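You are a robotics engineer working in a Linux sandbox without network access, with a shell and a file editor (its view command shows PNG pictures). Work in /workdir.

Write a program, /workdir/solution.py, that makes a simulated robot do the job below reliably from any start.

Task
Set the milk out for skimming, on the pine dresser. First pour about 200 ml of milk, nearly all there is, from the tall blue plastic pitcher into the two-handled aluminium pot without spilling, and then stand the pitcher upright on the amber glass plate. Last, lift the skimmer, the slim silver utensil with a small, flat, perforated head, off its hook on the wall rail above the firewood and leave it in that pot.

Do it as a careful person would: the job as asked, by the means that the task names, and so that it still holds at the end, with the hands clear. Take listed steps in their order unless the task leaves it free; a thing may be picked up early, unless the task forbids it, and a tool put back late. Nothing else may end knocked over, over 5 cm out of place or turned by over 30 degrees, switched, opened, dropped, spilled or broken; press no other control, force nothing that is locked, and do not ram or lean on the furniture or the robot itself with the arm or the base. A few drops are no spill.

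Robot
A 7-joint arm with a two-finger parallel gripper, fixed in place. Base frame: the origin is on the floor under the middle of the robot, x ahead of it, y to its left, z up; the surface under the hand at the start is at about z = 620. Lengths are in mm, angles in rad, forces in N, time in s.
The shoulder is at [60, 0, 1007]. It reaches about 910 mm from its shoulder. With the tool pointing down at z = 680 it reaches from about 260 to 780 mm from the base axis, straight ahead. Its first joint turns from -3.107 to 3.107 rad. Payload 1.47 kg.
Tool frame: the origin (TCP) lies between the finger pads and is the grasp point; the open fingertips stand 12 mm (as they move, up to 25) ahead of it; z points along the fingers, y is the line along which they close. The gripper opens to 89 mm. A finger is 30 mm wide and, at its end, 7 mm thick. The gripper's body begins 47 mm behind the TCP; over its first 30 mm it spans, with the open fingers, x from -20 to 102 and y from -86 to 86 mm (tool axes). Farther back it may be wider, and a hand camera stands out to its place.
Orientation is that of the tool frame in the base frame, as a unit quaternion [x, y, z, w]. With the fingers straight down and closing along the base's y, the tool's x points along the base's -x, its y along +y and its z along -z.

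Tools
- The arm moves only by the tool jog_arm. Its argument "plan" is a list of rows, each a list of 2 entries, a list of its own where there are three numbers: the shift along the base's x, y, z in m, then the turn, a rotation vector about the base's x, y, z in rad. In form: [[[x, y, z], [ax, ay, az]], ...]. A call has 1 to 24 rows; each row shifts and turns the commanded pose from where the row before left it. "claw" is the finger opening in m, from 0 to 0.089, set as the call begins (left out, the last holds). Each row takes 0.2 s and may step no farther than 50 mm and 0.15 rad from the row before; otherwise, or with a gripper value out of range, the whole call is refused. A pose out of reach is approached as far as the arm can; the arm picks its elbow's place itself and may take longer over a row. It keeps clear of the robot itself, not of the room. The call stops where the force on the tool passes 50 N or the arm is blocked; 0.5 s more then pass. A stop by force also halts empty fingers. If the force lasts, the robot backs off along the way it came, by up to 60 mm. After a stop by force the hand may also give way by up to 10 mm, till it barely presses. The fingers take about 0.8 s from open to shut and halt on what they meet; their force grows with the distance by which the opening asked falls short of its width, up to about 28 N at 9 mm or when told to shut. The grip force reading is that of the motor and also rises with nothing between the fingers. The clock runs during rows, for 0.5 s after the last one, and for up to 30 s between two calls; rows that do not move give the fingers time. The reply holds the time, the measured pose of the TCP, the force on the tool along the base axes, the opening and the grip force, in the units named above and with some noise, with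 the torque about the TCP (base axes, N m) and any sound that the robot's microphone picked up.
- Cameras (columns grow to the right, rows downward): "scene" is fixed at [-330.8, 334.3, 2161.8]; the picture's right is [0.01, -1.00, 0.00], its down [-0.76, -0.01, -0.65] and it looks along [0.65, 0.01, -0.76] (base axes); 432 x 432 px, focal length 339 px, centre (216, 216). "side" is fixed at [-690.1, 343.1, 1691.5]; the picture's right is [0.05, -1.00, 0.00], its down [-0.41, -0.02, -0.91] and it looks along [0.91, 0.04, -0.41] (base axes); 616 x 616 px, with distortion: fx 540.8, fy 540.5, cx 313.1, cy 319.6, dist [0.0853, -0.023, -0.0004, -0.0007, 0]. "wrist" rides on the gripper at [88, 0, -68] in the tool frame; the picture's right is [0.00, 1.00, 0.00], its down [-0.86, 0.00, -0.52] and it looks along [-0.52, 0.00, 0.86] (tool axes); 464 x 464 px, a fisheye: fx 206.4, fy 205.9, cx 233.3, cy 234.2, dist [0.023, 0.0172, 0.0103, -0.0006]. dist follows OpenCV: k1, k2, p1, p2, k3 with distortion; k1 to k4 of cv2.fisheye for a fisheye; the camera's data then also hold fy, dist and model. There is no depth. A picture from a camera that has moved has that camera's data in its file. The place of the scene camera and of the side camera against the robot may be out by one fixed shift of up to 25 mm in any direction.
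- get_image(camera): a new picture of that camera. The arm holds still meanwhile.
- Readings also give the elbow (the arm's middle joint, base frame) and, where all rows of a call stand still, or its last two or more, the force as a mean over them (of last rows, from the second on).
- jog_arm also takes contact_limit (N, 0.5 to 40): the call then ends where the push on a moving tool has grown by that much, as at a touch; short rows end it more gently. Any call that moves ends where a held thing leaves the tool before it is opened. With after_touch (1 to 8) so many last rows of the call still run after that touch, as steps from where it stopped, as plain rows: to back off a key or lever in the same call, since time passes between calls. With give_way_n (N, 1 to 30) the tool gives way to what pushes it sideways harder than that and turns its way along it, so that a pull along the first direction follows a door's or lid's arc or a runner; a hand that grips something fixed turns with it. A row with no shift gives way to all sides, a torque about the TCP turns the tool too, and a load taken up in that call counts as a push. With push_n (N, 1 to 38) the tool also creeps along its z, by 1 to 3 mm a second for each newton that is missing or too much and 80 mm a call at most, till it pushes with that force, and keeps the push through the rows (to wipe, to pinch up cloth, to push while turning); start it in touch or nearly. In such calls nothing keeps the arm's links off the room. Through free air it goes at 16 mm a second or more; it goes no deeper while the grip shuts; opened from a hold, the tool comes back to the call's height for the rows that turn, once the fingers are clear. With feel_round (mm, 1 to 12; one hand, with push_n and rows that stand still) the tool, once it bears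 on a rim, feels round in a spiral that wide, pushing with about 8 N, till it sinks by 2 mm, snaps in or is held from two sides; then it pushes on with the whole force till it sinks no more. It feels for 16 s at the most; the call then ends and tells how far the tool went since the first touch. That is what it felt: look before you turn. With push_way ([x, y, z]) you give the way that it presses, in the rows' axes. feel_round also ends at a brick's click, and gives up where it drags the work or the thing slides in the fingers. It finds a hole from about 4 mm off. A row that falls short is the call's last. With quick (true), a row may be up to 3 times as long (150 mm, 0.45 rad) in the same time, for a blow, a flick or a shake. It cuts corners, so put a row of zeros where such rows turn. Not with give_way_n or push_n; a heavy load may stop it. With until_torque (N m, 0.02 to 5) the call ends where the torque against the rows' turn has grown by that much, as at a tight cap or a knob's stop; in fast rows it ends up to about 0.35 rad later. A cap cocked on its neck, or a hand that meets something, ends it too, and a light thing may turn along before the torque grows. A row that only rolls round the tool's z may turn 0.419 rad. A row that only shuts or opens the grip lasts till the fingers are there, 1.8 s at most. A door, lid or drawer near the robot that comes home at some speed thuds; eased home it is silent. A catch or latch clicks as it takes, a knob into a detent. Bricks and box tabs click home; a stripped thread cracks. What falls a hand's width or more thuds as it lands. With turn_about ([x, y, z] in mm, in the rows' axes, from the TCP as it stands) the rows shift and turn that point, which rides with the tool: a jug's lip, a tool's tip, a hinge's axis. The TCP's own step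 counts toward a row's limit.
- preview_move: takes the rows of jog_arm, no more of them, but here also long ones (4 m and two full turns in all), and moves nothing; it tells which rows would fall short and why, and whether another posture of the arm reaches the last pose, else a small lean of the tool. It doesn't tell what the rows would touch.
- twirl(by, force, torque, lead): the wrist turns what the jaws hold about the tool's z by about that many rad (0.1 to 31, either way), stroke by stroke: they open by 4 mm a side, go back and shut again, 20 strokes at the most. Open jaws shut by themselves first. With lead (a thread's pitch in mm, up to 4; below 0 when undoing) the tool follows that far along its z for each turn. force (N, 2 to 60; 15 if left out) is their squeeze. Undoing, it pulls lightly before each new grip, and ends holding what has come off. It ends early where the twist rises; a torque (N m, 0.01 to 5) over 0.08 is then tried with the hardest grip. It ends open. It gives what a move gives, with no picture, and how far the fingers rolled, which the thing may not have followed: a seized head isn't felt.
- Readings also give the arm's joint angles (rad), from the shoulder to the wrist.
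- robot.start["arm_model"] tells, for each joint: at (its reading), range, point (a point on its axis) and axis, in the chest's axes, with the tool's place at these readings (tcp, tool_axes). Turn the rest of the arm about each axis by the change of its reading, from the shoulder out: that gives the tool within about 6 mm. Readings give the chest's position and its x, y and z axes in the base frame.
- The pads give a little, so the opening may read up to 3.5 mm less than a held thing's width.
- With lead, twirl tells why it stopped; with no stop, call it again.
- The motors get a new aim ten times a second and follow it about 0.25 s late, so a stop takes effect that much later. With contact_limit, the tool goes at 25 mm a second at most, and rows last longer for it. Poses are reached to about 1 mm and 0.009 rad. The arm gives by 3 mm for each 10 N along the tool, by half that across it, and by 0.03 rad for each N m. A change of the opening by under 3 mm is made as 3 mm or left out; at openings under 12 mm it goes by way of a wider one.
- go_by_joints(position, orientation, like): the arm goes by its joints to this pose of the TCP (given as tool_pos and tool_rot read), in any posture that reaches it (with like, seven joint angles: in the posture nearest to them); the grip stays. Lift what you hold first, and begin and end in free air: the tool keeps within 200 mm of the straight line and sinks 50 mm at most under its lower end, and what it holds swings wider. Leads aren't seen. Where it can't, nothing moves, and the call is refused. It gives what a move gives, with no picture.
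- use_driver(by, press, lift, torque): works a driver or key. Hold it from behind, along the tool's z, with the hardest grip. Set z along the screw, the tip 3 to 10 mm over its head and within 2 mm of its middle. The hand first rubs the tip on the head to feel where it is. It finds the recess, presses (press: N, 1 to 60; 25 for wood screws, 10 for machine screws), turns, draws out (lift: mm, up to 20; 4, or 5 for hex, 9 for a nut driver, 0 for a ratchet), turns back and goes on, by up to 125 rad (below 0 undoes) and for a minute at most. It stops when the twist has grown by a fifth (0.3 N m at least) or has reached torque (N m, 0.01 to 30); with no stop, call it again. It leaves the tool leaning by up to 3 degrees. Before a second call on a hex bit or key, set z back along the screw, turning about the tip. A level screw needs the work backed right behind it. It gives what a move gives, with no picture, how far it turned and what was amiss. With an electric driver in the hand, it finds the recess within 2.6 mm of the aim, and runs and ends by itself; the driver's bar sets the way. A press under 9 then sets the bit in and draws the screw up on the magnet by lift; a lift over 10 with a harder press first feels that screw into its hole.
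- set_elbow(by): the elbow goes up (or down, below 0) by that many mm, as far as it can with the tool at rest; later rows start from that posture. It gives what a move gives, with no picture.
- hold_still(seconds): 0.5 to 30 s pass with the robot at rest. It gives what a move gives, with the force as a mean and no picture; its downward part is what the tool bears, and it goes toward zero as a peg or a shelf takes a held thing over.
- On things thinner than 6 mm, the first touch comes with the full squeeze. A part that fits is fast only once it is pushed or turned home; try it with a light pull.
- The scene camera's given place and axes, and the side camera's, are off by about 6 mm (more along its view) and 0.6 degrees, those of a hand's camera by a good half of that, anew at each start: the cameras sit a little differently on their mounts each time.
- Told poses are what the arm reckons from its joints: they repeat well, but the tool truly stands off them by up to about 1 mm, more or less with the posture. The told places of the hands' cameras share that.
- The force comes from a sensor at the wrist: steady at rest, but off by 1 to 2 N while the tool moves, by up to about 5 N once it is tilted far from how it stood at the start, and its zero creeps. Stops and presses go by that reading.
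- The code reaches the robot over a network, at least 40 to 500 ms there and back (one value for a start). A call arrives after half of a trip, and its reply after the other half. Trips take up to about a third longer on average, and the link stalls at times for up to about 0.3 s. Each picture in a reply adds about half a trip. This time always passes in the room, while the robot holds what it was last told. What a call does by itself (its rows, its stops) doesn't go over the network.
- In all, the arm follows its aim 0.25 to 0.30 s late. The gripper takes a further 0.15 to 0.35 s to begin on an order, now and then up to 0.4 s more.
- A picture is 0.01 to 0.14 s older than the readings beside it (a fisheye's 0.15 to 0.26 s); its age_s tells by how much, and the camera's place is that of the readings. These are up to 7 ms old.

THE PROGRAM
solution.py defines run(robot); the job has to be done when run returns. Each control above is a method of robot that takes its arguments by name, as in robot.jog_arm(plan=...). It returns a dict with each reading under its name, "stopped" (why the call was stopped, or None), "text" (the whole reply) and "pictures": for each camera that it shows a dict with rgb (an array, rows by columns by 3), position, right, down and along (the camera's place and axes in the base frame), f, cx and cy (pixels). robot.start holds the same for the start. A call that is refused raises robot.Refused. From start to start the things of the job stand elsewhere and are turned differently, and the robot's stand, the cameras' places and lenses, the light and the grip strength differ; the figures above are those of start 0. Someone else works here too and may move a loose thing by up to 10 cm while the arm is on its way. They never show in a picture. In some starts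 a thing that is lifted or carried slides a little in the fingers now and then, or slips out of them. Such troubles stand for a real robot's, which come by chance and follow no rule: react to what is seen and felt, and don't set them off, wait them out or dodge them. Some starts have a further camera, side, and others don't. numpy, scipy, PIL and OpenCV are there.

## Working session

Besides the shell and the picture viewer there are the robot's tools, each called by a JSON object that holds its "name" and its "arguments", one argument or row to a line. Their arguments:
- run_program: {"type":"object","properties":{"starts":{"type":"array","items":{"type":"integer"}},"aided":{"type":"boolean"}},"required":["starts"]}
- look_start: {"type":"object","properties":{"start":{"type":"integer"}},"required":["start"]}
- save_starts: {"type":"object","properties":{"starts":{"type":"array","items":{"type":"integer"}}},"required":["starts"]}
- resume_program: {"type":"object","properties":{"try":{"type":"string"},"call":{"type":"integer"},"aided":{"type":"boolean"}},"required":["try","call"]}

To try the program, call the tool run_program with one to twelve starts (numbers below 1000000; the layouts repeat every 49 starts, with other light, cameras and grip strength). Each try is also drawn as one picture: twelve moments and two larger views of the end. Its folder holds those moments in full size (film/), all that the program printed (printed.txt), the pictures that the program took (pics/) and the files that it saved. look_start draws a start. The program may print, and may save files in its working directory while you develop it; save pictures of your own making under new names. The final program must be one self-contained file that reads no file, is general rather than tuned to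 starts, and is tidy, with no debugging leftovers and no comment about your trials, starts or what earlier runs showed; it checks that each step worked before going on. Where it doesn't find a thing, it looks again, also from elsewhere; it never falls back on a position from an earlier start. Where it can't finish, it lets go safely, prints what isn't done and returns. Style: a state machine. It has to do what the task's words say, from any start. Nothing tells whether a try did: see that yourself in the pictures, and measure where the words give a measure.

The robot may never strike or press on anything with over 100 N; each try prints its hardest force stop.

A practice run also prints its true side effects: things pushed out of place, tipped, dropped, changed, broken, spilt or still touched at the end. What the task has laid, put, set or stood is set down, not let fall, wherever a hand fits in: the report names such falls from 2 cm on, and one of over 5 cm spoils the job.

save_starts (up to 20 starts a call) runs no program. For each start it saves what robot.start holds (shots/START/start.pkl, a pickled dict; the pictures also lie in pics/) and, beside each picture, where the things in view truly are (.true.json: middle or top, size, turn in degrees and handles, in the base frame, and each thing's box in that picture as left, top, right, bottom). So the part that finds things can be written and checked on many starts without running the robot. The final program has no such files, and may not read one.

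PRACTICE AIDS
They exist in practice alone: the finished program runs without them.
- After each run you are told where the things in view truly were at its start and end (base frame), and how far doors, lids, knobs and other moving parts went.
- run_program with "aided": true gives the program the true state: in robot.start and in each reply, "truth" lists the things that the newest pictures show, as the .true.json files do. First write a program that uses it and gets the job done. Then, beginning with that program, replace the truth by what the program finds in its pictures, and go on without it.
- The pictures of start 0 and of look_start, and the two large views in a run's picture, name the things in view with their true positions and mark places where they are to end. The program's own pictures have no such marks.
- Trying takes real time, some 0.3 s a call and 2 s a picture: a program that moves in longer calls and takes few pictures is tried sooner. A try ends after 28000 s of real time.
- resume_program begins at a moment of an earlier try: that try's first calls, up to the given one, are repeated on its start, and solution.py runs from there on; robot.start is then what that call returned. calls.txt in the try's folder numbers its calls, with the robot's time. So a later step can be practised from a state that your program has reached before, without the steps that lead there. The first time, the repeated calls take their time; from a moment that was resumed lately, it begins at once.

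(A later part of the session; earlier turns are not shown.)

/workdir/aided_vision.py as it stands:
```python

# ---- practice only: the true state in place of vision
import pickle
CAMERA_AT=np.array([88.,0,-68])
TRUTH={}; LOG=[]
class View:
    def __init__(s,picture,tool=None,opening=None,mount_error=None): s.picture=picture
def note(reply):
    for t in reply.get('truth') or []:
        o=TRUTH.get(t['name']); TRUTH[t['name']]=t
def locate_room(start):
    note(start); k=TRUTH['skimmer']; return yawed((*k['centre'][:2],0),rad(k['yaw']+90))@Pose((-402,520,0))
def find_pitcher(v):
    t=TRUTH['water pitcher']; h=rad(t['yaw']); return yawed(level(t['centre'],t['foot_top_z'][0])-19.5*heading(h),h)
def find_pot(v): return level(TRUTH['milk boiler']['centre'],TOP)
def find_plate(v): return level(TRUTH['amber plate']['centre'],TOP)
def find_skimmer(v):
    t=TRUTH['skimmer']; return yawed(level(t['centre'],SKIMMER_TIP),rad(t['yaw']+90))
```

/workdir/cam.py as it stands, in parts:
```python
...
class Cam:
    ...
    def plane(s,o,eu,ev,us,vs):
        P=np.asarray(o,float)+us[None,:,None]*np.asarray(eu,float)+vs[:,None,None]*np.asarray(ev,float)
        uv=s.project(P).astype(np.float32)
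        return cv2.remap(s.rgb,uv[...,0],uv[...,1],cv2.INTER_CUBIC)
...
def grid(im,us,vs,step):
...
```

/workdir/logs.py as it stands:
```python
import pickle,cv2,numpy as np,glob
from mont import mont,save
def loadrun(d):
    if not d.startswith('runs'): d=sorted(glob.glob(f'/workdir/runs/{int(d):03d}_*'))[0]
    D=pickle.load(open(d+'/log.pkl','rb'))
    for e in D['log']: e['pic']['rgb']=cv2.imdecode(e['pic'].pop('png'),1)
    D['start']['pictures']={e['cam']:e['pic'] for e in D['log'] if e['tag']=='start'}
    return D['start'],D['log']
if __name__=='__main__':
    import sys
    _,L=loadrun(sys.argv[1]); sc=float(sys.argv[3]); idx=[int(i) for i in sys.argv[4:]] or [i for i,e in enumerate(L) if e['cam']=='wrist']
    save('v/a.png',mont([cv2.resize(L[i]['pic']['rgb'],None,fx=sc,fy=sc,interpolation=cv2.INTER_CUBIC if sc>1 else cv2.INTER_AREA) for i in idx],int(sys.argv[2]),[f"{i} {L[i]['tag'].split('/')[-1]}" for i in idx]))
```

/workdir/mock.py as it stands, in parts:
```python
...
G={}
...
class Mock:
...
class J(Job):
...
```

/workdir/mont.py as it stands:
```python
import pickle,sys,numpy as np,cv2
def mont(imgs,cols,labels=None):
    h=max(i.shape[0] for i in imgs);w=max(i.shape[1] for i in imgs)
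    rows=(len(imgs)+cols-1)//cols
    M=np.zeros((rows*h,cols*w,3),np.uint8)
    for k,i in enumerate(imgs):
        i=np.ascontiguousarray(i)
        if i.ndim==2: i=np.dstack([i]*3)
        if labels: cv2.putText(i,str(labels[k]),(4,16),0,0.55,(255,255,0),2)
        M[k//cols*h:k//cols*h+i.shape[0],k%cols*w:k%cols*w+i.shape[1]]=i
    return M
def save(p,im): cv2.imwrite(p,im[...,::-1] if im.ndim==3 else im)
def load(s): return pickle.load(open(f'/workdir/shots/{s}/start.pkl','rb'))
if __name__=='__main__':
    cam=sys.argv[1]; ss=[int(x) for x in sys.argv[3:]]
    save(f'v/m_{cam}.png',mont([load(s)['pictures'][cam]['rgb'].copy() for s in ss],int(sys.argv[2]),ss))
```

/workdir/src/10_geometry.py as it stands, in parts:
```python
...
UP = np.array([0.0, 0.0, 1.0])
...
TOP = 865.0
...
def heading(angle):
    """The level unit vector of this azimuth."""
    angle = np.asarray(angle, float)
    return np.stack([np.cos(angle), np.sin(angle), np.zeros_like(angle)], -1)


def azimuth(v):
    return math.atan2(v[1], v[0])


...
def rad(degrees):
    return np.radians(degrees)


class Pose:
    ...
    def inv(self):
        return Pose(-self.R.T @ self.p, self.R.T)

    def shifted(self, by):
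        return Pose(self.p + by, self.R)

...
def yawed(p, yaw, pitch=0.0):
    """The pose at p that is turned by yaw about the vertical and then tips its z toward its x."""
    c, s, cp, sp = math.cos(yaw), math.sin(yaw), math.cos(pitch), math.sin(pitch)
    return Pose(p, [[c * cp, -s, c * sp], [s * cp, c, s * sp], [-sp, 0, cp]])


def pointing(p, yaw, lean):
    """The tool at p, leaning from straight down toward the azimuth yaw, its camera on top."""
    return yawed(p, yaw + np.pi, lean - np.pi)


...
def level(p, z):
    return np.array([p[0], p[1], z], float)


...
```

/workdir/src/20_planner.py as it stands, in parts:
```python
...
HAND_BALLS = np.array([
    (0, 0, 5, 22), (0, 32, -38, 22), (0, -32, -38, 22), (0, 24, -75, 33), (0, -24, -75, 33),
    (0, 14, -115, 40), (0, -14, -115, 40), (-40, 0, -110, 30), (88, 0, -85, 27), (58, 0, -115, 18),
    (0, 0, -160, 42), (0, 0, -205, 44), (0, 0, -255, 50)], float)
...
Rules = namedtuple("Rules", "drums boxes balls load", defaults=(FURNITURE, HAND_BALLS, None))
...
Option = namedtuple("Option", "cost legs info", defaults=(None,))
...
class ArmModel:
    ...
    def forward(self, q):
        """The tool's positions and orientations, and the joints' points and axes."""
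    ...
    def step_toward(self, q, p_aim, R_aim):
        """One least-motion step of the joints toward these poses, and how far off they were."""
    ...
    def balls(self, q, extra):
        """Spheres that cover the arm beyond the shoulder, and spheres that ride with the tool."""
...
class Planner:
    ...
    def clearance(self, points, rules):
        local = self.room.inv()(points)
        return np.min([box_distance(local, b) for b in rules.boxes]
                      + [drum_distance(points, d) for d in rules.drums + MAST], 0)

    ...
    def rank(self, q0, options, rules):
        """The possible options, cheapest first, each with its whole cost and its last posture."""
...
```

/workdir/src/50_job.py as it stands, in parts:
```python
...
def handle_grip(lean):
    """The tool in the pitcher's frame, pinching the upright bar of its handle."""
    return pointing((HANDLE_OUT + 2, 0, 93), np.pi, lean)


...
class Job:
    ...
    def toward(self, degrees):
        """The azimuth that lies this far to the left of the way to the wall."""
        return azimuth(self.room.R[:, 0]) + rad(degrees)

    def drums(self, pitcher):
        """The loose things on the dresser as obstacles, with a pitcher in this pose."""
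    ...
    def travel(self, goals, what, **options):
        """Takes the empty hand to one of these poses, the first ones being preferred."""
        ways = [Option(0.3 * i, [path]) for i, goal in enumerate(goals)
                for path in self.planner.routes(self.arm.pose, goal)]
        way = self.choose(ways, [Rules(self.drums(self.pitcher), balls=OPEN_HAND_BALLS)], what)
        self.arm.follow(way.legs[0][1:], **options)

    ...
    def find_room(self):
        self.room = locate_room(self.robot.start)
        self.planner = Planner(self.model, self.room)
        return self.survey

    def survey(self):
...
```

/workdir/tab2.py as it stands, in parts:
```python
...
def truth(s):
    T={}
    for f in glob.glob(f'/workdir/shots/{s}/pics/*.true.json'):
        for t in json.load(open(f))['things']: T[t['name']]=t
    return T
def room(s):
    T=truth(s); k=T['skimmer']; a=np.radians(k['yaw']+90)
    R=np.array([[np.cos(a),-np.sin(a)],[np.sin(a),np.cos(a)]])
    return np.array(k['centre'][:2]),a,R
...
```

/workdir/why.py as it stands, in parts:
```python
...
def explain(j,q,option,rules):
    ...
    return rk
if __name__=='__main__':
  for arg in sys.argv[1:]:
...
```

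```bash
cd /workdir && export OMP_NUM_THREADS=1; cat > t1.py <<'E'
from why import *
for n in [int(a) for a in sys.argv[1:]]:
    r=Mock(n); G['TRUTH'].clear(); j=J(r); j.out=[]; j.find_room(); j.survey(); q=j.arm.joints; start=j.arm.pose
    I=j.room.inv(); print(n,q,'pot',I(j.pot).round(),'plate',I(j.plate).round())
    for lean in (32,40,48,58,68):
        grip=handle_grip(rad(lean)); row=[]
        for turn in range(-15,106,15):
            goal=yawed(level(j.plate,TOP+7),j.toward(180+turn))@grip
            before=goal.shifted(38*UP-110*heading(j.toward(turn)))
            o=Option(0,[[start,before.shifted(80*UP),before,goal.shifted(30*UP),goal,goal.shifted(-60*goal.R[:,2])]])
            rk=j.planner.rank(q,[o],[Rules(j.drums(None))]); row.append(f'{rk[0][0].cost:.0f}' if rk else explain(j,q,o,[Rules(j.drums(None))])[1][5:])
        print('plate lean',lean,row)
    for x,y in ((80,330),(140,330),(190,250),(80,440),(160,440)):
      for lean in (32,48):
        grip=handle_grip(rad(lean)); row=[]
        for turn in range(-15,106,15):
            goal=yawed(j.room((x,y,TOP)),j.toward(180+turn))@grip; near=goal.shifted(-60*goal.R[:,2])
            o=Option(0,[[start,near.shifted(70*UP-30*goal.R[:,2]),near,goal]])
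            rk=j.planner.rank(q,[o],[Rules(j.drums(None))]); row.append(f'{rk[0][0].cost:.0f}' if rk else explain(j,q,o,[Rules(j.drums(None))])[1][5:].replace('drum12/',''))
        print((x,y),lean,row)
E
python t1.py 0 27
```

```text
0 [ 0.9  -0.67  0.47  2.1   0.66  1.24 -0.75] pot [203.  92. 865.] plate [366. 380. 865.]
plate lean 32 ['drum12/fore90', 'drum12/fore180', 'drum12/fore180', '30', 'box2/hand8', 'box2/hand8', 'box2/hand3', 'box2/hand3', 'box2/hand3']
plate lean 40 ['drum12/fore90', 'drum12/fore90', 'drum12/fore180', '12', '9', 'box2/hand8', 'box2/hand3', 'box2/hand3', 'box2/hand3']
plate lean 48 ['drum12/fore90', 'drum12/fore90', 'drum12/fore180', '9', '8', 'box2/hand8', 'box2/hand3', 'box2/hand3', 'box2/hand3']
plate lean 58 ['drum12/fore90', 'drum12/fore90', 'drum12/fore90', '14', 'drum118/hand7', 'box2/hand8', 'box2/hand3', 'box2/hand3', 'box2/hand3']
plate lean 68 ['drum12/fore90', 'drum12/fore90', 'drum12/fore90', '10', 'drum75/hand7', 'box2/hand8', 'box2/hand5', 'box2/hand3', 'box2/hand3']
(80, 330) 32 ['fore90', 'fore90', 'fore90', 'wristA', 'wristA', '2', '1', '6', '8']
(80, 330) 48 ['fore90', 'wristA', 'wristA', 'wristA', 'wristA', '2', '3', 'drum118/hand1', 'drum118/hand1']
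(140, 330) 32 ['fore90', 'fore90', 'fore90', 'fore90', '7', '4', 'drum118/hand1', 'drum118/hand0', 'drum118/hand0']
(140, 330) 48 ['fore90', 'fore90', 'wristA', 'wristA', 'fore90', '8', 'drum118/hand1', 'drum118/hand0', 'box2/hand12']
(190, 250) 32 ['fore90', 'fore90', 'fore90', 'drum118/hand1', 'drum118/hand0', 'drum118/hand0', 'drum75/hand0', 'drum75/hand0', 'box2/hand12']
(190, 250) 48 ['fore90', 'fore90', 'wristA', 'drum118/hand1', 'drum118/hand0', 'drum75/hand0', 'drum75/hand0', 'drum75/hand0', 'box2/hand5']
(80, 440) 32 ['fore90', 'fore90', 'fore90', 'fore90', 'fore90', 'fore90', '0', '0', '0']
(80, 440) 48 ['fore90', 'fore90', 'fore90', 'fore90', 'wristA', 'fore90', '0', '0', '3']
(160, 440) 32 ['fore90', 'fore90', 'fore90', 'fore90', 'fore90', '11', '0', '0', 'box2/hand12']
(160, 440) 48 ['fore90', 'fore90', 'fore90', 'fore90', 'fore90', '0', '1', '7', 'box2/hand12']
27 [ 0.88 -0.68  0.48  2.09  0.67  1.24 -0.75] pot [114. 102. 865.] plate [295. 329. 865.]
plate lean 32 ['drum12/fore90', 'drum12/fore90', 'drum12/fore90', 'drum118/hand0', 'drum118/hand0', 'drum118/hand0', 'box2/hand5', 'box2/hand3', 'box2/hand3']
plate lean 40 ['drum12/fore90', 'drum12/fore90', 'drum12/fore90', 'drum118/hand0', 'drum118/hand0', 'drum118/hand0', 'box2/hand5', 'box2/hand3', 'box2/hand3']
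plate lean 48 ['drum12/fore90', 'drum12/fore90', 'drum12/fore90', 'drum118/hand0', 'drum118/hand0', 'drum118/hand0', 'box2/hand5', 'box2/hand3', 'box2/hand3']
plate lean 58 ['drum12/fore90', 'drum12/fore90', 'drum12/fore90', 'drum12/fore90', 'drum118/hand0', 'drum118/hand0', 'drum118/hand0', 'box2/hand5', 'box2/hand3']
plate lean 68 ['drum12/fore90', 'drum12/fore90', 'drum12/fore90', 'reach', 'drum118/hand0', 'drum118/hand0', 'drum118/hand7', 'box2/hand5', 'box2/hand3']
(80, 330) 32 ['fore90', 'fore90', 'fore90', 'wristA', 'wristA', 'drum118/hand1', 'drum118/hand0', 'drum118/hand0', 'drum118/hand0']
(80, 330) 48 ['fore90', 'wristA', 'wristA', 'wristA', 'wristA', 'drum118/hand1', 'drum118/hand0', 'drum118/hand0', 'drum118/hand0']
(140, 330) 32 ['fore90', 'fore90', 'fore90', 'fore90', 'drum118/hand1', 'drum118/hand0', 'drum118/hand0', 'drum118/hand0', 'drum118/hand0']
(140, 330) 48 ['fore90', 'fore90', 'wristA', 'wristA', 'drum118/hand1', 'drum118/hand0', 'drum118/hand0', 'drum118/hand0', 'box2/hand12']
(190, 250) 32 ['fore90', 'fore90', 'fore90', 'drum118/hand0', 'drum75/hand0', 'drum75/hand0', 'drum75/hand0', 'drum75/hand0', 'box2/hand12']
(190, 250) 48 ['fore90', 'fore90', 'wristA', 'drum75/hand0', 'drum75/hand0', 'drum75/hand0', 'drum75/hand0', 'drum75/hand0', 'box2/hand5']
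(80, 440) 32 ['fore90', 'fore90', 'fore90', 'fore90', 'fore90', 'fore90', '0', '1', '0']
(80, 440) 48 ['fore90', 'fore90', 'fore90', 'fore90', 'wristA', 'fore90', '3', 'drum118/hand7', 'drum118/hand7']
(160, 440) 32 ['fore90', 'fore90', 'fore90', 'fore90', 'fore90', '14', '0', '0', 'box2/hand12']
(160, 440) 48 ['fore90', 'fore90', 'fore90', 'fore90', 'fore90', '2', 'drum118/hand7', 'drum118/hand7', 'box2/hand12']
```

```bash
cd /workdir && export OMP_NUM_THREADS=1; cat > t1.py <<'E'
from why import *
def swivels(m,q0):
    p,R,_,_=m.forward(q0[None]); out=[q0]
    for sign in (1,-1):
        q=q0[None].copy()
        for k in range(1,25):
            _,_,pts,ax=m.forward(q)
            J=np.concatenate([np.cross(ax,p[:,None]-pts)/1000,ax],2)[0]
            n=np.linalg.svd(J.T)[2][-1]
            v=np.cross(ax[0,:3],pts[0,3]-pts[0,:3]).T@n[:3]
            n*=sign*np.sign(v@np.cross(pts[0,5]-pts[0,0],pts[0,3]-pts[0,0]))
            q=q+0.15*n
            for _ in range(3): q,_=m.step_toward(q,p,R)
            if k%4==0: out.append(q[0])
    return out
if __name__=='__main__':
 for n in [int(a) for a in sys.argv[1:]]:
    r=Mock(n); G['TRUTH'].clear(); j=J(r); j.out=[]; j.find_room(); j.survey()
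    start=pointing(j.room((30,80,1220)),j.toward(30),rad(30)); j.travel([start],'look')
    I=j.room.inv(); print(n,'pot',I(j.pot).round(),'plate',I(j.plate).round())
    for q in swivels(j.model,j.arm.joints):
      c,rr=j.model.balls(q[None],HAND_BALLS)
      print(q,'elbow',I(c[0,0]).round(),'gap',(j.planner.clearance(c,Rules(j.drums(None)))-rr).min().round())
      for lean in (48,):
        grip=handle_grip(rad(lean)); row=[]
        for turn in range(-15,61,15):
            goal=yawed(level(j.plate,TOP+7),j.toward(180+turn))@grip
            before=goal.shifted(38*UP-60*heading(j.toward(0)))
            o=Option(0,[[start,before.shifted(80*UP),before,goal.shifted(30*UP),goal,goal.shifted(-60*goal.R[:,2])]])
            rk=j.planner.rank(q,[o],[Rules(j.drums(None))]); row.append(f'{rk[0][0].cost:.0f}' if rk else explain(j,q,o,[Rules(j.drums(None))])[1][5:].replace('drum12/',''))
        print('     plate lean',lean,row)
E
python t1.py 27 2
```

```text
27 pot [114. 102. 865.] plate [295. 329. 865.]
[ 0.64 -0.97  0.29  2.17  0.46  1.43 -0.4 ] elbow [-439.  -36. 1214.] gap 70.0
     plate lean 48 ['fore90', 'fore90', 'fore90', 'fore180', 'drum118/hand7', 'drum118/hand7']
[ 1.05 -0.9   0.13  2.19  0.18  1.32 -0.14] elbow [-423. -128. 1230.] gap 83.0
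     plate lean 48 ['fore90', 'fore90', 'fore180', 'drum118/hand7', 'drum118/hand7', 'drum118/hand7']
[ 1.47 -0.89 -0.05  2.2  -0.1   1.31  0.12] elbow [-379. -207. 1233.] gap 83.0
     plate lean 48 ['3', '1', '1', 'drum118/hand7', 'joint1', 'joint1']
[ 1.89 -0.93 -0.22  2.18 -0.38  1.39  0.38] elbow [-312. -270. 1224.] gap 83.0
     plate lean 48 ['0', '0', '1', 'drum118/hand7', 'joint1', 'joint1']
[ 2.31 -1.02 -0.34  2.15 -0.64  1.55  0.63] elbow [-223. -308. 1202.] gap 83.0
     plate lean 48 ['3', '0', '1', 'drum118/hand7', 'joint1', 'joint1']
[ 2.73 -1.16 -0.39  2.11 -0.87  1.81  0.85] elbow [-122. -307. 1169.] gap 83.0
     plate lean 48 ['fore270', 'joint1', 'joint1', 'joint1', 'joint1', 'joint1']
[ 3.13 -1.3  -0.34  2.07 -1.07  2.12  1.04] elbow [ -30. -262. 1134.] gap 83.0
     plate lean 48 ['joint1', 'joint1', 'joint1', 'joint1', 'joint1', 'joint1']
[ 0.22 -1.09  0.38  2.14  0.72  1.62 -0.64] elbow [-420.   60. 1187.] gap 47.0
     plate lean 48 ['fore90', 'fore90', 'fore90', 'fore90', 'fore180', 'drum118/hand7']
[-0.19 -1.23  0.38  2.1   0.94  1.9  -0.85] elbow [-361.  143. 1151.] gap -13.0
     plate lean 48 ['fore180', 'fore180', 'fore180', 'fore180', 'fore180', 'fore180']
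[-0.59 -1.36  0.31  2.06  1.12  2.22 -1.03] elbow [-269.  191. 1117.] gap -45.0
     plate lean 48 ['fore180', 'fore180', 'fore180', 'fore180', 'fore180', 'fore180']
[-0.99 -1.45  0.17  2.02  1.28  2.57 -1.19] elbow [-165.  195. 1094.] gap -15.0
     plate lean 48 ['elbow', 'elbow', 'elbow', 'elbow', 'elbow', 'elbow']
[-1.39 -1.47 -0.01  1.98  1.43  2.93 -1.32] elbow [ -69.  154. 1087.] gap 37.0
     plate lean 48 ['joint2', 'joint2', 'joint2', 'joint2', 'joint2', 'elbow']
[-1.76 -1.44 -0.18  1.97  1.63  3.27 -1.37] elbow [  -2.   85. 1098.] gap 34.0
     plate lean 48 ['joint6', 'joint6', 'joint6', 'joint6', 'joint6', 'joint6']
2 pot [224. 112. 865.] plate [325. 391. 865.]
[ 0.37 -0.71  0.18  2.11  0.11  1.22  0.01] elbow [-409. -187. 1262.] gap 127.0
     plate lean 48 ['8', '3', '2', '1', 'drum118/hand7', 'drum118/hand7']
[ 0.8  -0.7  -0.06  2.1  -0.16  1.22  0.23] elbow [-365. -248. 1266.] gap 170.0
     plate lean 48 ['2', '0', '0', '0', 'drum118/hand7', 'drum118/hand7']
[ 1.22 -0.74 -0.28  2.09 -0.42  1.3   0.45] elbow [-305. -296. 1257.] gap 185.0
     plate lean 48 ['2', '0', '0', '0', 'drum118/hand7', 'drum118/hand7']
[ 1.64 -0.85 -0.45  2.06 -0.68  1.45  0.67] elbow [-228. -328. 1235.] gap 188.0
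     plate lean 48 ['2', '0', '0', '2', 'joint1', 'drum118/hand7']
[ 2.04 -1.02 -0.53  2.02 -0.93  1.7   0.86] elbow [-138. -329. 1199.] gap 188.0
     plate lean 48 ['reach', 'joint1', 'joint1', '6', 'drum118/hand7', 'drum118/hand7']
[ 2.42 -1.21 -0.5   1.99 -1.16  2.01  1.02] elbow [ -53. -290. 1154.] gap 188.0
     plate lean 48 ['joint1', 'joint1', 'joint1', '4', 'drum118/hand7', 'drum118/hand7']
[ 2.8  -1.37 -0.38  1.96 -1.38  2.36  1.12] elbow [   4. -216. 1113.] gap 188.0
     plate lean 48 ['joint1', 'joint1', 'joint1', 'joint1', 'drum118/fore180', 'joint2']
[-0.04 -0.79  0.39  2.09  0.39  1.29 -0.23] elbow [-437. -113. 1247.] gap 49.0
     plate lean 48 ['elbow', 'elbow', '2', '3', 'drum118/hand7', 'drum118/hand7']
[-0.44 -0.94  0.52  2.06  0.67  1.45 -0.46] elbow [-442.  -27. 1217.] gap -25.0
     plate lean 48 ['elbow', 'elbow', 'elbow', 'elbow', 'elbow', 'elbow']
[-0.83 -1.12  0.54  2.02  0.93  1.7  -0.66] elbow [-410.   58. 1174.] gap -50.0
     plate lean 48 ['elbow', 'elbow', 'elbow', 'elbow', 'elbow', 'elbow']
[-1.2  -1.31  0.47  1.99  1.16  2.02 -0.81] elbow [-341.  121. 1128.] gap 43.0
     plate lean 48 ['3', '4', '5', '3', 'drum118/hand7', 'drum118/hand7']
[-1.57 -1.46  0.31  1.96  1.38  2.37 -0.92] elbow [-249.  145. 1090.] gap 103.0
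     plate lean 48 ['5', 'joint2', 'joint2', 'joint2', 'joint2', 'drum118/hand7']
[-1.93 -1.54  0.12  1.95  1.62  2.71 -0.95] elbow [-155.  130. 1069.] gap 151.0
     plate lean 48 ['6', 'joint2', 'joint2', 'joint2', 'joint2', 'joint2']
```

```bash
cd /workdir
python - <<'E'
from logs import *
s,L=loadrun('runs/010_start5')
for i,e in enumerate(L):
    t=[t for t in e['truth'] or [] if t['name']=='water pitcher']
    print(i,e['tag'].split('/')[-1],e['cam'],e['w'], {k:v for k,v in t[0].items() if k in('centre','yaw','tilt','foot_top_z','up','axis')} if t else '')
print(t, [t for t in L[-3]['truth'] if t['name']=='skimmer'], {k:v for k,v in L[5]['pic'].items() if k!='rgb'})
E
```

```text
0 start scene 89.0 {'centre': [382.0, 633.0, 935.0], 'yaw': 132.0, 'tilt': 0, 'foot_top_z': [865.0, 1005.0]}
1 start wrist 89.0 {'centre': [382.0, 633.0, 935.0], 'yaw': 132.0, 'tilt': 0, 'foot_top_z': [865.0, 1005.0]}
2 start side 89.0 {'centre': [382.0, 633.0, 935.0], 'yaw': 132.0, 'tilt': 0, 'foot_top_z': [865.0, 1005.0]}
3 survey wrist 89.0 {'centre': [382.0, 633.0, 935.0], 'yaw': 132.0, 'tilt': 0, 'foot_top_z': [865.0, 1005.0]}
4 look_down_at wrist 89.0 {'centre': [382.0, 633.0, 935.0], 'yaw': 132.0, 'tilt': 0, 'foot_top_z': [865.0, 1005.0]}
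5 take_by_rim wrist 49.9 {'centre': [382.0, 633.0, 935.0], 'yaw': 132.0, 'tilt': 0, 'foot_top_z': [865.0, 1005.0]}
6 take_by_rim wrist 7.7 {'centre': [385.0, 635.0, 935.0], 'yaw': 135.0, 'tilt': 0, 'foot_top_z': [865.0, 1006.0]}
7 take_by_rim wrist 7.7 {'centre': [386.0, 633.0, 980.0], 'yaw': 135.0, 'tilt': 1, 'foot_top_z': [909.0, 1052.0]}
8 bring_to_pot wrist 7.7 {'centre': [317.0, 555.0, 981.0], 'yaw': 113.0, 'tilt': 1, 'foot_top_z': [910.0, 1052.0]}
9 bring_to_pot wrist 7.7 {'centre': [349.0, 499.0, 1067.0], 'yaw': 108.0, 'tilt': 54, 'foot_top_z': [965.0, 1168.0]}
10 _pour scene 7.7 {'centre': [349.0, 499.0, 1067.0], 'yaw': 108.0, 'tilt': 54, 'foot_top_z': [965.0, 1169.0]}
11 park wrist 6.1 {'centre': [321.0, 557.0, 982.0], 'yaw': 107.0, 'tilt': 3, 'foot_top_z': [908.0, 1056.0]}
12 look_down_at wrist 88.3 {'centre': [376.0, 578.0, 935.0], 'yaw': 170.0, 'tilt': 0, 'foot_top_z': [865.0, 1005.0]}
13 take_by_handle wrist 44.8 {'centre': [376.0, 578.0, 935.0], 'yaw': 170.0, 'tilt': 0, 'foot_top_z': [865.0, 1005.0]}
14 take_by_handle wrist 8.0 {'centre': [376.0, 579.0, 935.0], 'yaw': 170.0, 'tilt': 0, 'foot_top_z': [865.0, 1005.0]}
15 take_by_handle wrist 8.0 {'centre': [374.0, 579.0, 982.0], 'yaw': 170.0, 'tilt': 0, 'foot_top_z': [911.0, 1052.0]}
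16 stand_on_plate wrist 8.0 {'centre': [453.0, 590.0, 947.0], 'yaw': 179.0, 'tilt': 13, 'foot_top_z': [862.0, 1033.0]}
17 stand_on_plate wrist 8.0 {'centre': [463.0, 590.0, 948.0], 'yaw': 179.0, 'tilt': 13, 'foot_top_z': [862.0, 1033.0]}
18 stand_on_plate wrist 8.0 {'centre': [473.0, 590.0, 948.0], 'yaw': 179.0, 'tilt': 13, 'foot_top_z': [862.0, 1033.0]}
19 stand_on_plate wrist 8.0 {'centre': [565.0, 588.0, 961.0], 'yaw': 178.0, 'tilt': 41, 'foot_top_z': [860.0, 1061.0]}
20 stand_on_plate wrist 8.0 {'centre': [539.0, 590.0, 957.0], 'yaw': 179.0, 'tilt': 26, 'foot_top_z': [862.0, 1051.0]}
21 stand_on_plate wrist 7.7 {'centre': [609.0, 597.0, 956.0], 'yaw': -179.0, 'tilt': 62, 'foot_top_z': [861.0, 1050.0]}
22 stand_on_plate wrist 7.7 {'centre': [525.0, 593.0, 957.0], 'yaw': 180.0, 'tilt': 60, 'foot_top_z': [861.0, 1052.0]}
23 stand_on_plate wrist 7.7 {'centre': [505.0, 595.0, 961.0], 'yaw': -180.0, 'tilt': 60, 'foot_top_z': [866.0, 1056.0]}
24 stand_on_plate wrist 7.7 {'centre': [605.0, 594.0, 957.0], 'yaw': -179.0, 'tilt': 70, 'foot_top_z': [867.0, 1046.0]}
25 stand_on_plate wrist 39.7 {'centre': [563.0, 592.0, 950.0], 'yaw': 136.0, 'tilt': 69, 'foot_top_z': [853.0, 1048.0]}
26 find_skimmer wrist 89.0 {'centre': [562.0, 597.0, 950.0], 'yaw': 132.0, 'tilt': 70, 'foot_top_z': [851.0, 1049.0]}
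27 take_skimmer wrist 89.0 {'centre': [562.0, 597.0, 950.0], 'yaw': 132.0, 'tilt': 70, 'foot_top_z': [851.0, 1049.0]}
28 take_skimmer wrist 49.9 {'centre': [562.0, 597.0, 950.0], 'yaw': 132.0, 'tilt': 70, 'foot_top_z': [851.0, 1049.0]}
29 take_skimmer wrist 17.9 {'centre': [562.0, 597.0, 950.0], 'yaw': 132.0, 'tilt': 70, 'foot_top_z': [851.0, 1049.0]}
30 take_skimmer wrist 17.6 {'centre': [562.0, 597.0, 950.0], 'yaw': 132.0, 'tilt': 70, 'foot_top_z': [851.0, 1049.0]}
31 bring_skimmer scene 17.6 {'centre': [562.0, 597.0, 950.0], 'yaw': 132.0, 'tilt': 70, 'foot_top_z': [851.0, 1049.0]}
32 bring_skimmer wrist 17.6 {'centre': [562.0, 597.0, 950.0], 'yaw': 132.0, 'tilt': 70, 'foot_top_z': [851.0, 1049.0]}
33 bring_skimmer wrist 17.6 {'centre': [562.0, 597.0, 950.0], 'yaw': 132.0, 'tilt': 70, 'foot_top_z': [851.0, 1049.0]}
34 bring_skimmer wrist 17.6 {'centre': [562.0, 597.0, 950.0], 'yaw': 132.0, 'tilt': 70, 'foot_top_z': [851.0, 1049.0]}
35 bring_skimmer wrist 40.0 {'centre': [562.0, 597.0, 950.0], 'yaw': 132.0, 'tilt': 70, 'foot_top_z': [851.0, 1049.0]}
36 look_down_at wrist 89.0 {'centre': [562.0, 597.0, 950.0], 'yaw': 132.0, 'tilt': 70, 'foot_top_z': [851.0, 1049.0]}
37 bring_skimmer scene 89.0 {'centre': [562.0, 597.0, 950.0], 'yaw': 132.0, 'tilt': 70, 'foot_top_z': [851.0, 1049.0]}
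[{'name': 'water pitcher', 'centre': [562.0, 597.0, 950.0], 'size': [139.0, 100.0, 140.0], 'yaw': 132.0, 'tilt': 70, 'foot_top_z': [851.0, 1049.0]}] [{'name': 'skimmer', 'centre': [398.0, 431.0, 992.0], 'size': [90.0, 13.0, 352.0], 'yaw': 10.0, 'tilt': 48, 'foot_top_z': [867.0, 1117.0]}] {'position': array([ 351.3,  691.4, 1134.6]), 'right': array([ 0.9985, -0.0545,  0.007 ]), 'down': array([-0.0537, -0.9413,  0.3335]), 'along': array([-0.0115, -0.3334, -0.9428]), 'f': 206.4, 'cx': 233.3, 'cy': 234.2, 'fy': 205.9, 'dist': array([ 0.023 ,  0.0172,  0.0103, -0.0006]), 'model': 'fisheye', 'age_s': 0.174}
```

```bash
cd /workdir && python logs.py runs/010_start5 5 0.65
```

```text
(no output)
```

View /workdir/v/a.png

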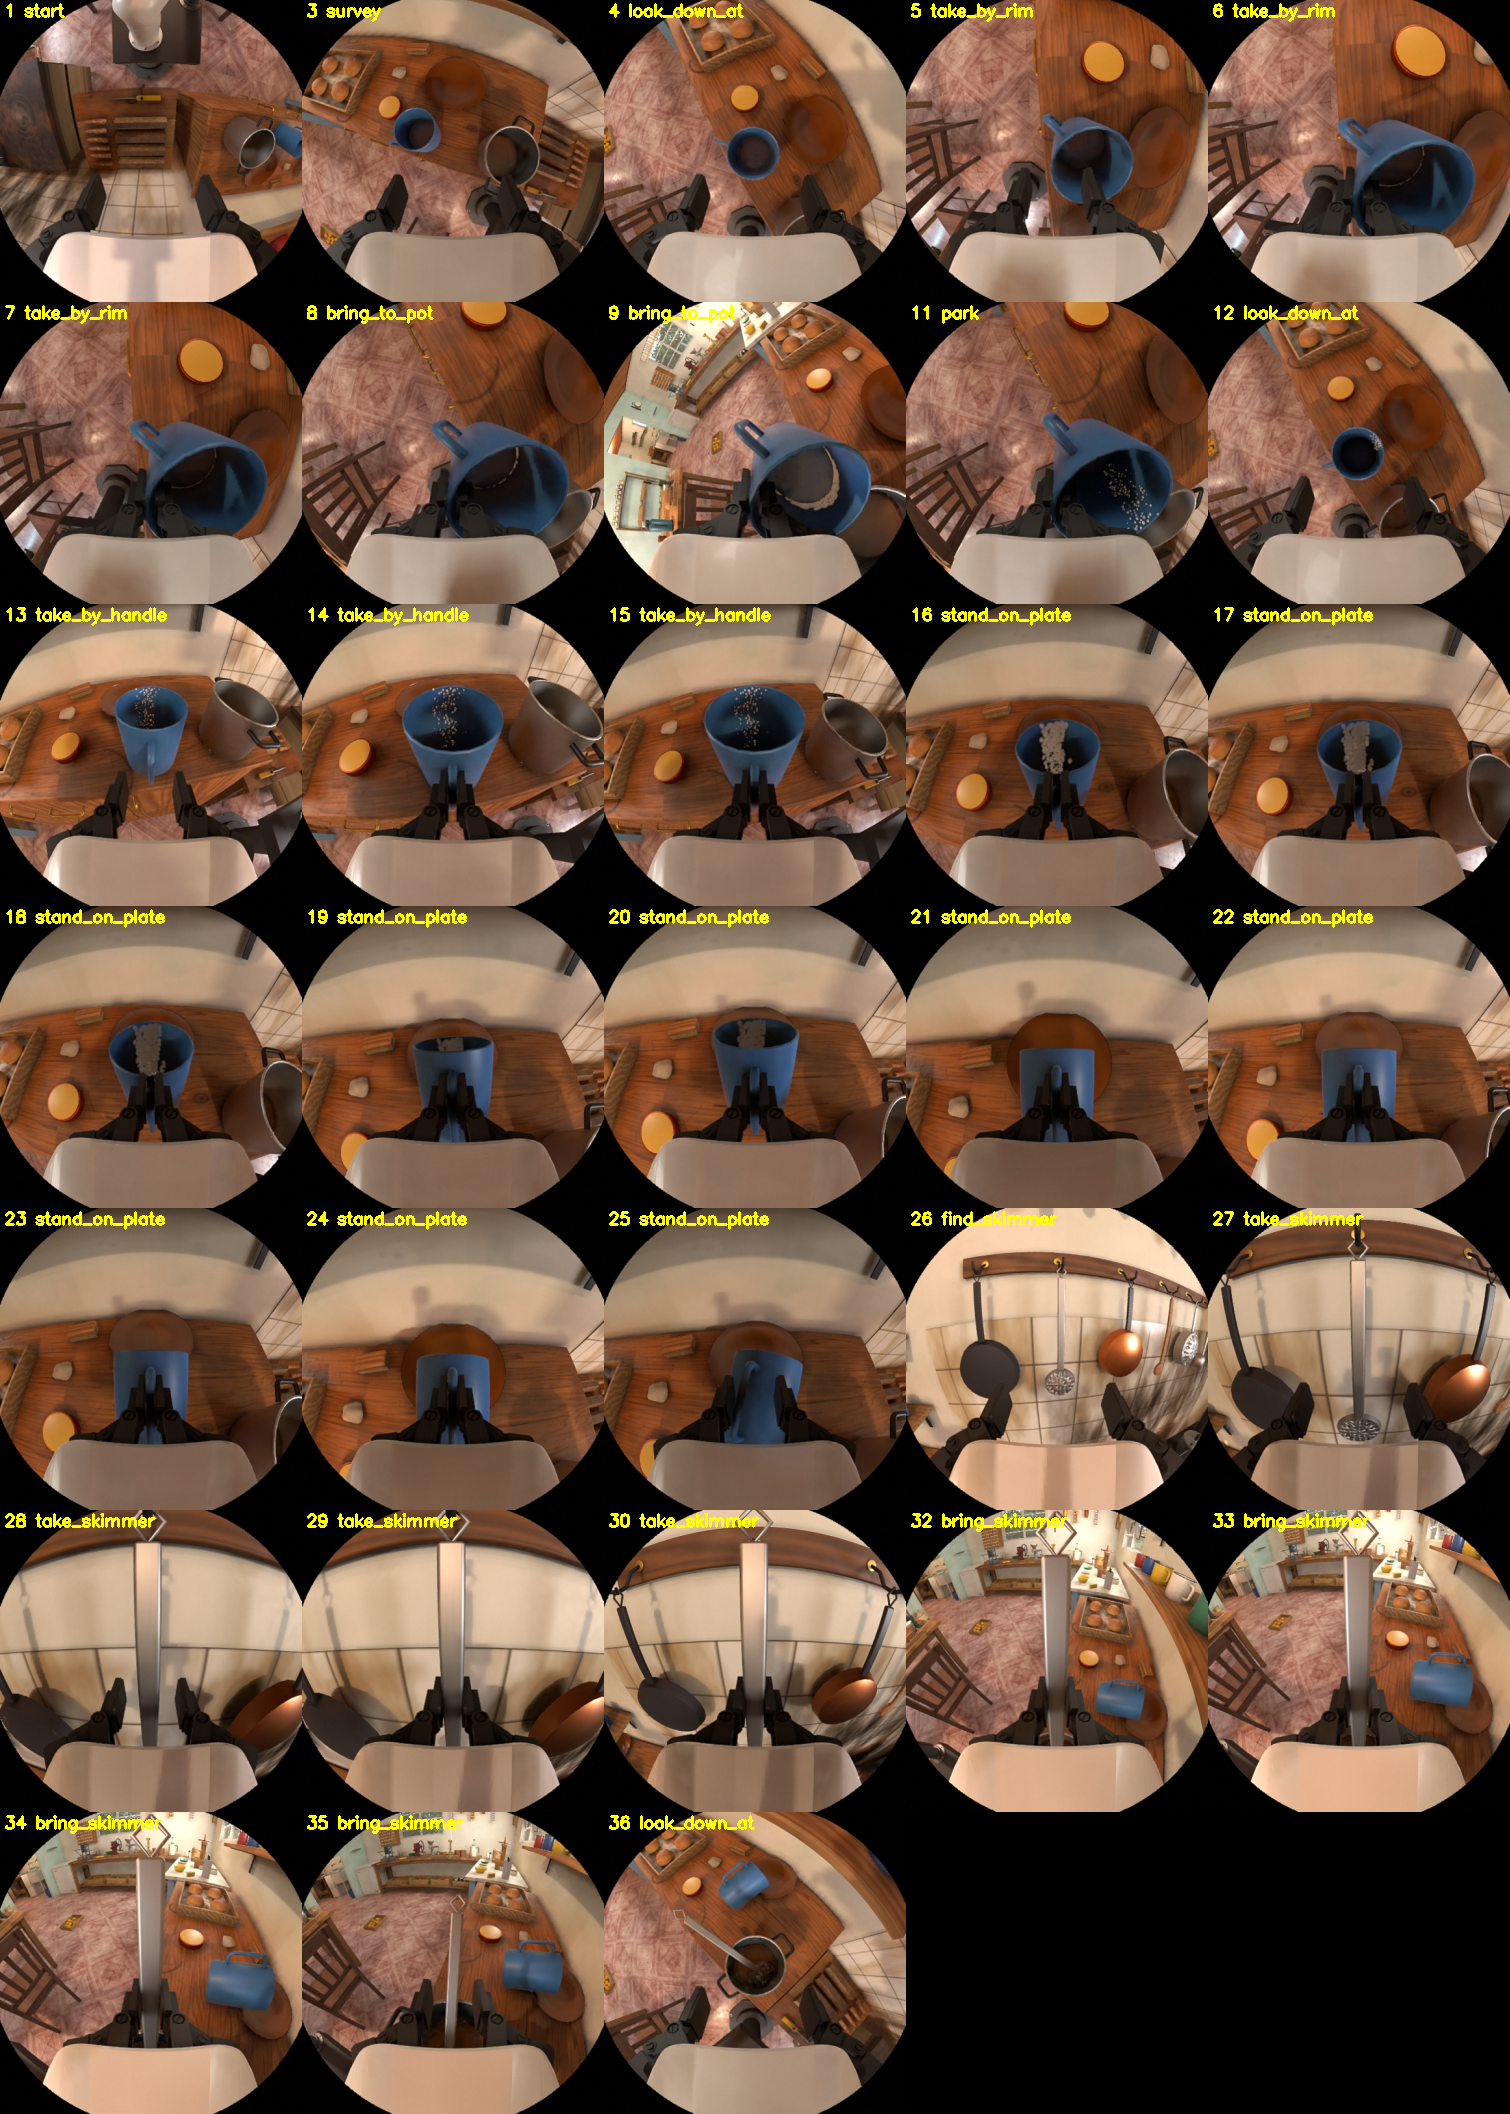

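```bash
cd /workdir && cat > t1.py <<'E'
from mock import *
import collections
from mont import *
D=collections.defaultdict(list)
for n in range(60):
    s=load(n); s['truth']=list(tab2.truth(n).values()); G['TRUTH'].clear(); room=locate_room(s); I=room.inv()
    sc=s['pictures']['scene']
    D[(tuple((I(np.array([60,0,0.]))[:2]/5).round()*5),round(np.degrees(azimuth(I.R[:,0]))))].append((n,I(sc['position']).round().astype(int).tolist(),'side' in s['pictures']))
for k,v in D.items(): print(np.array(k[0]),k[1],[a for a,_,_ in v],v[0][1:],v[-1][1:])
ss=[v[0][0] for v in D.values()][:8]
save('v/a.png',mont([cv2.resize(load(s)['pictures'][c]['rgb'],(330,330),interpolation=cv2.INTER_AREA) for c in('scene','wrist') for s in ss[:4]],4,ss[:4]*2))
E
python t1.py
```

```text
[-230.  -80.] -45 [0, 12, 17, 27, 35, 48, 49] ([-271, 430, 2162], True) ([-673, 781, 2106], True)
[-215. -190.] 0 [1, 3, 6, 7, 15, 19, 38, 41, 50, 52, 55, 56] ([-813, 1175, 2282], True) ([-26, 890, 1878], True)
[-265. -140.] 0 [2, 51] ([-601, 560, 1837], True) ([-330, 681, 1976], True)
[-215. -140.] 0 [4, 9, 21, 29, 53, 58] ([-228, 704, 1970], True) ([-122, -369, 2302], True)
[-265. -240.] 0 [5, 54] ([-280, 757, 1868], True) ([-488, 129, 2177], True)
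[-215.  -90.] 0 [8, 10, 11, 14, 16, 18, 23, 25, 30, 32, 33, 40, 42, 43, 44, 45, 57, 59] ([-225, 620, 2104], True) ([23, 696, 2030], True)
[-230. -145.] 45 [13, 20, 24, 26, 28, 31, 34, 37, 46, 47] ([-668, 744, 2177], True) ([-286, 632, 1972], True)
[-180. -295.] 45 [22] ([-273, -72, 2301], True) ([-273, -72, 2301], True)
[-230.  -95.] 45 [36, 39] ([-206, 595, 2144], True) ([-692, 268, 1969], True)
```

View /workdir/v/a.png

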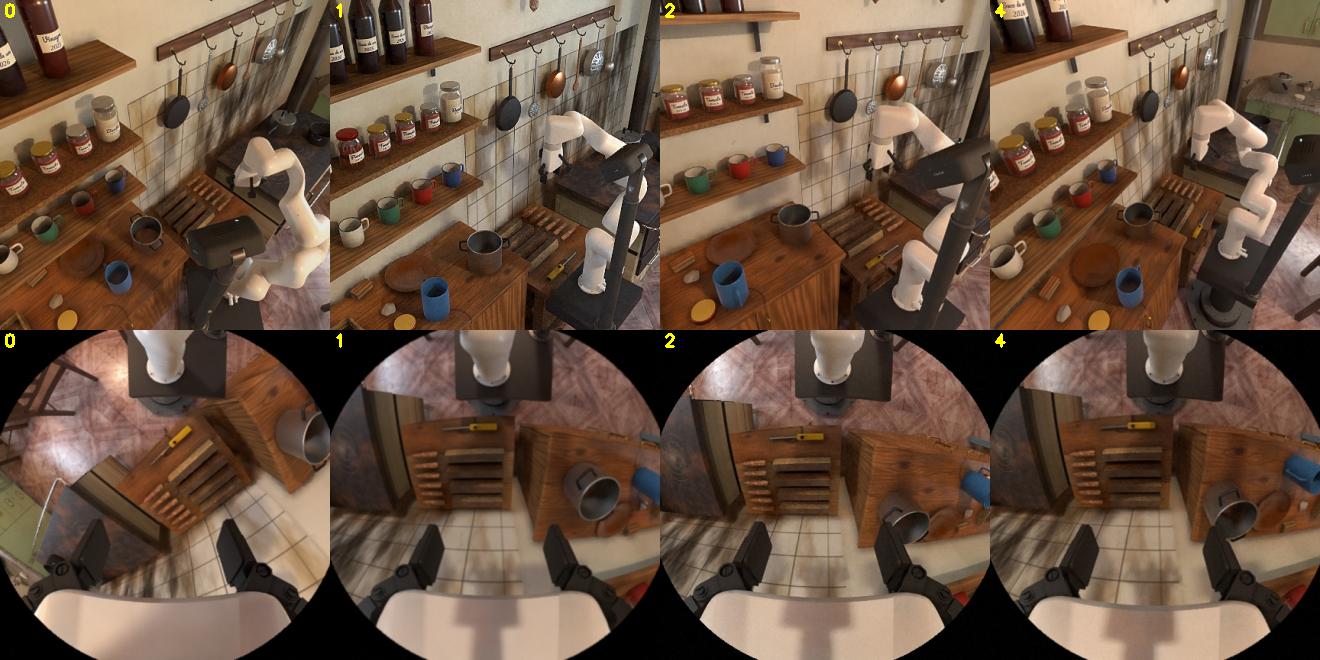

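```bash
cd /workdir && cat > t1.py <<'E'
from mock import *
from mont import *
from cam import *
def acc(o,eu,ev,us,vs,cams=('scene','side')):
    S=0;W=0
    for n in range(60):
        s=load(n); s['truth']=list(tab2.truth(n).values()); G['TRUTH'].clear(); room=locate_room(s)
        for c in cams:
            if c not in s['pictures']: continue
            im=Cam(s['pictures'][c]).plane(room(o),room.R@eu,room.R@ev,us,vs).astype(float); w=(im.sum(-1,keepdims=True)>0)
            S=S+im*w; W=W+w
    return grid(np.clip(S/np.maximum(W,1)*1.2,0,255).astype(np.uint8),us,vs,100)
us=np.arange(700,-1400,-3.);vs=np.arange(2000,800,-3.)
a=acc((462,0,0),(0,1,0),(0,0,1),us,vs); b=acc((274,0,0),(0,1,0),(0,0,1),us,vs)
save('v/a.png',mont([a,b],2))
E
python t1.py
```

```text
/workdir/cam.py:28: RuntimeWarning: overflow encountered in cast
  uv=s.project(P).astype(np.float32)
```

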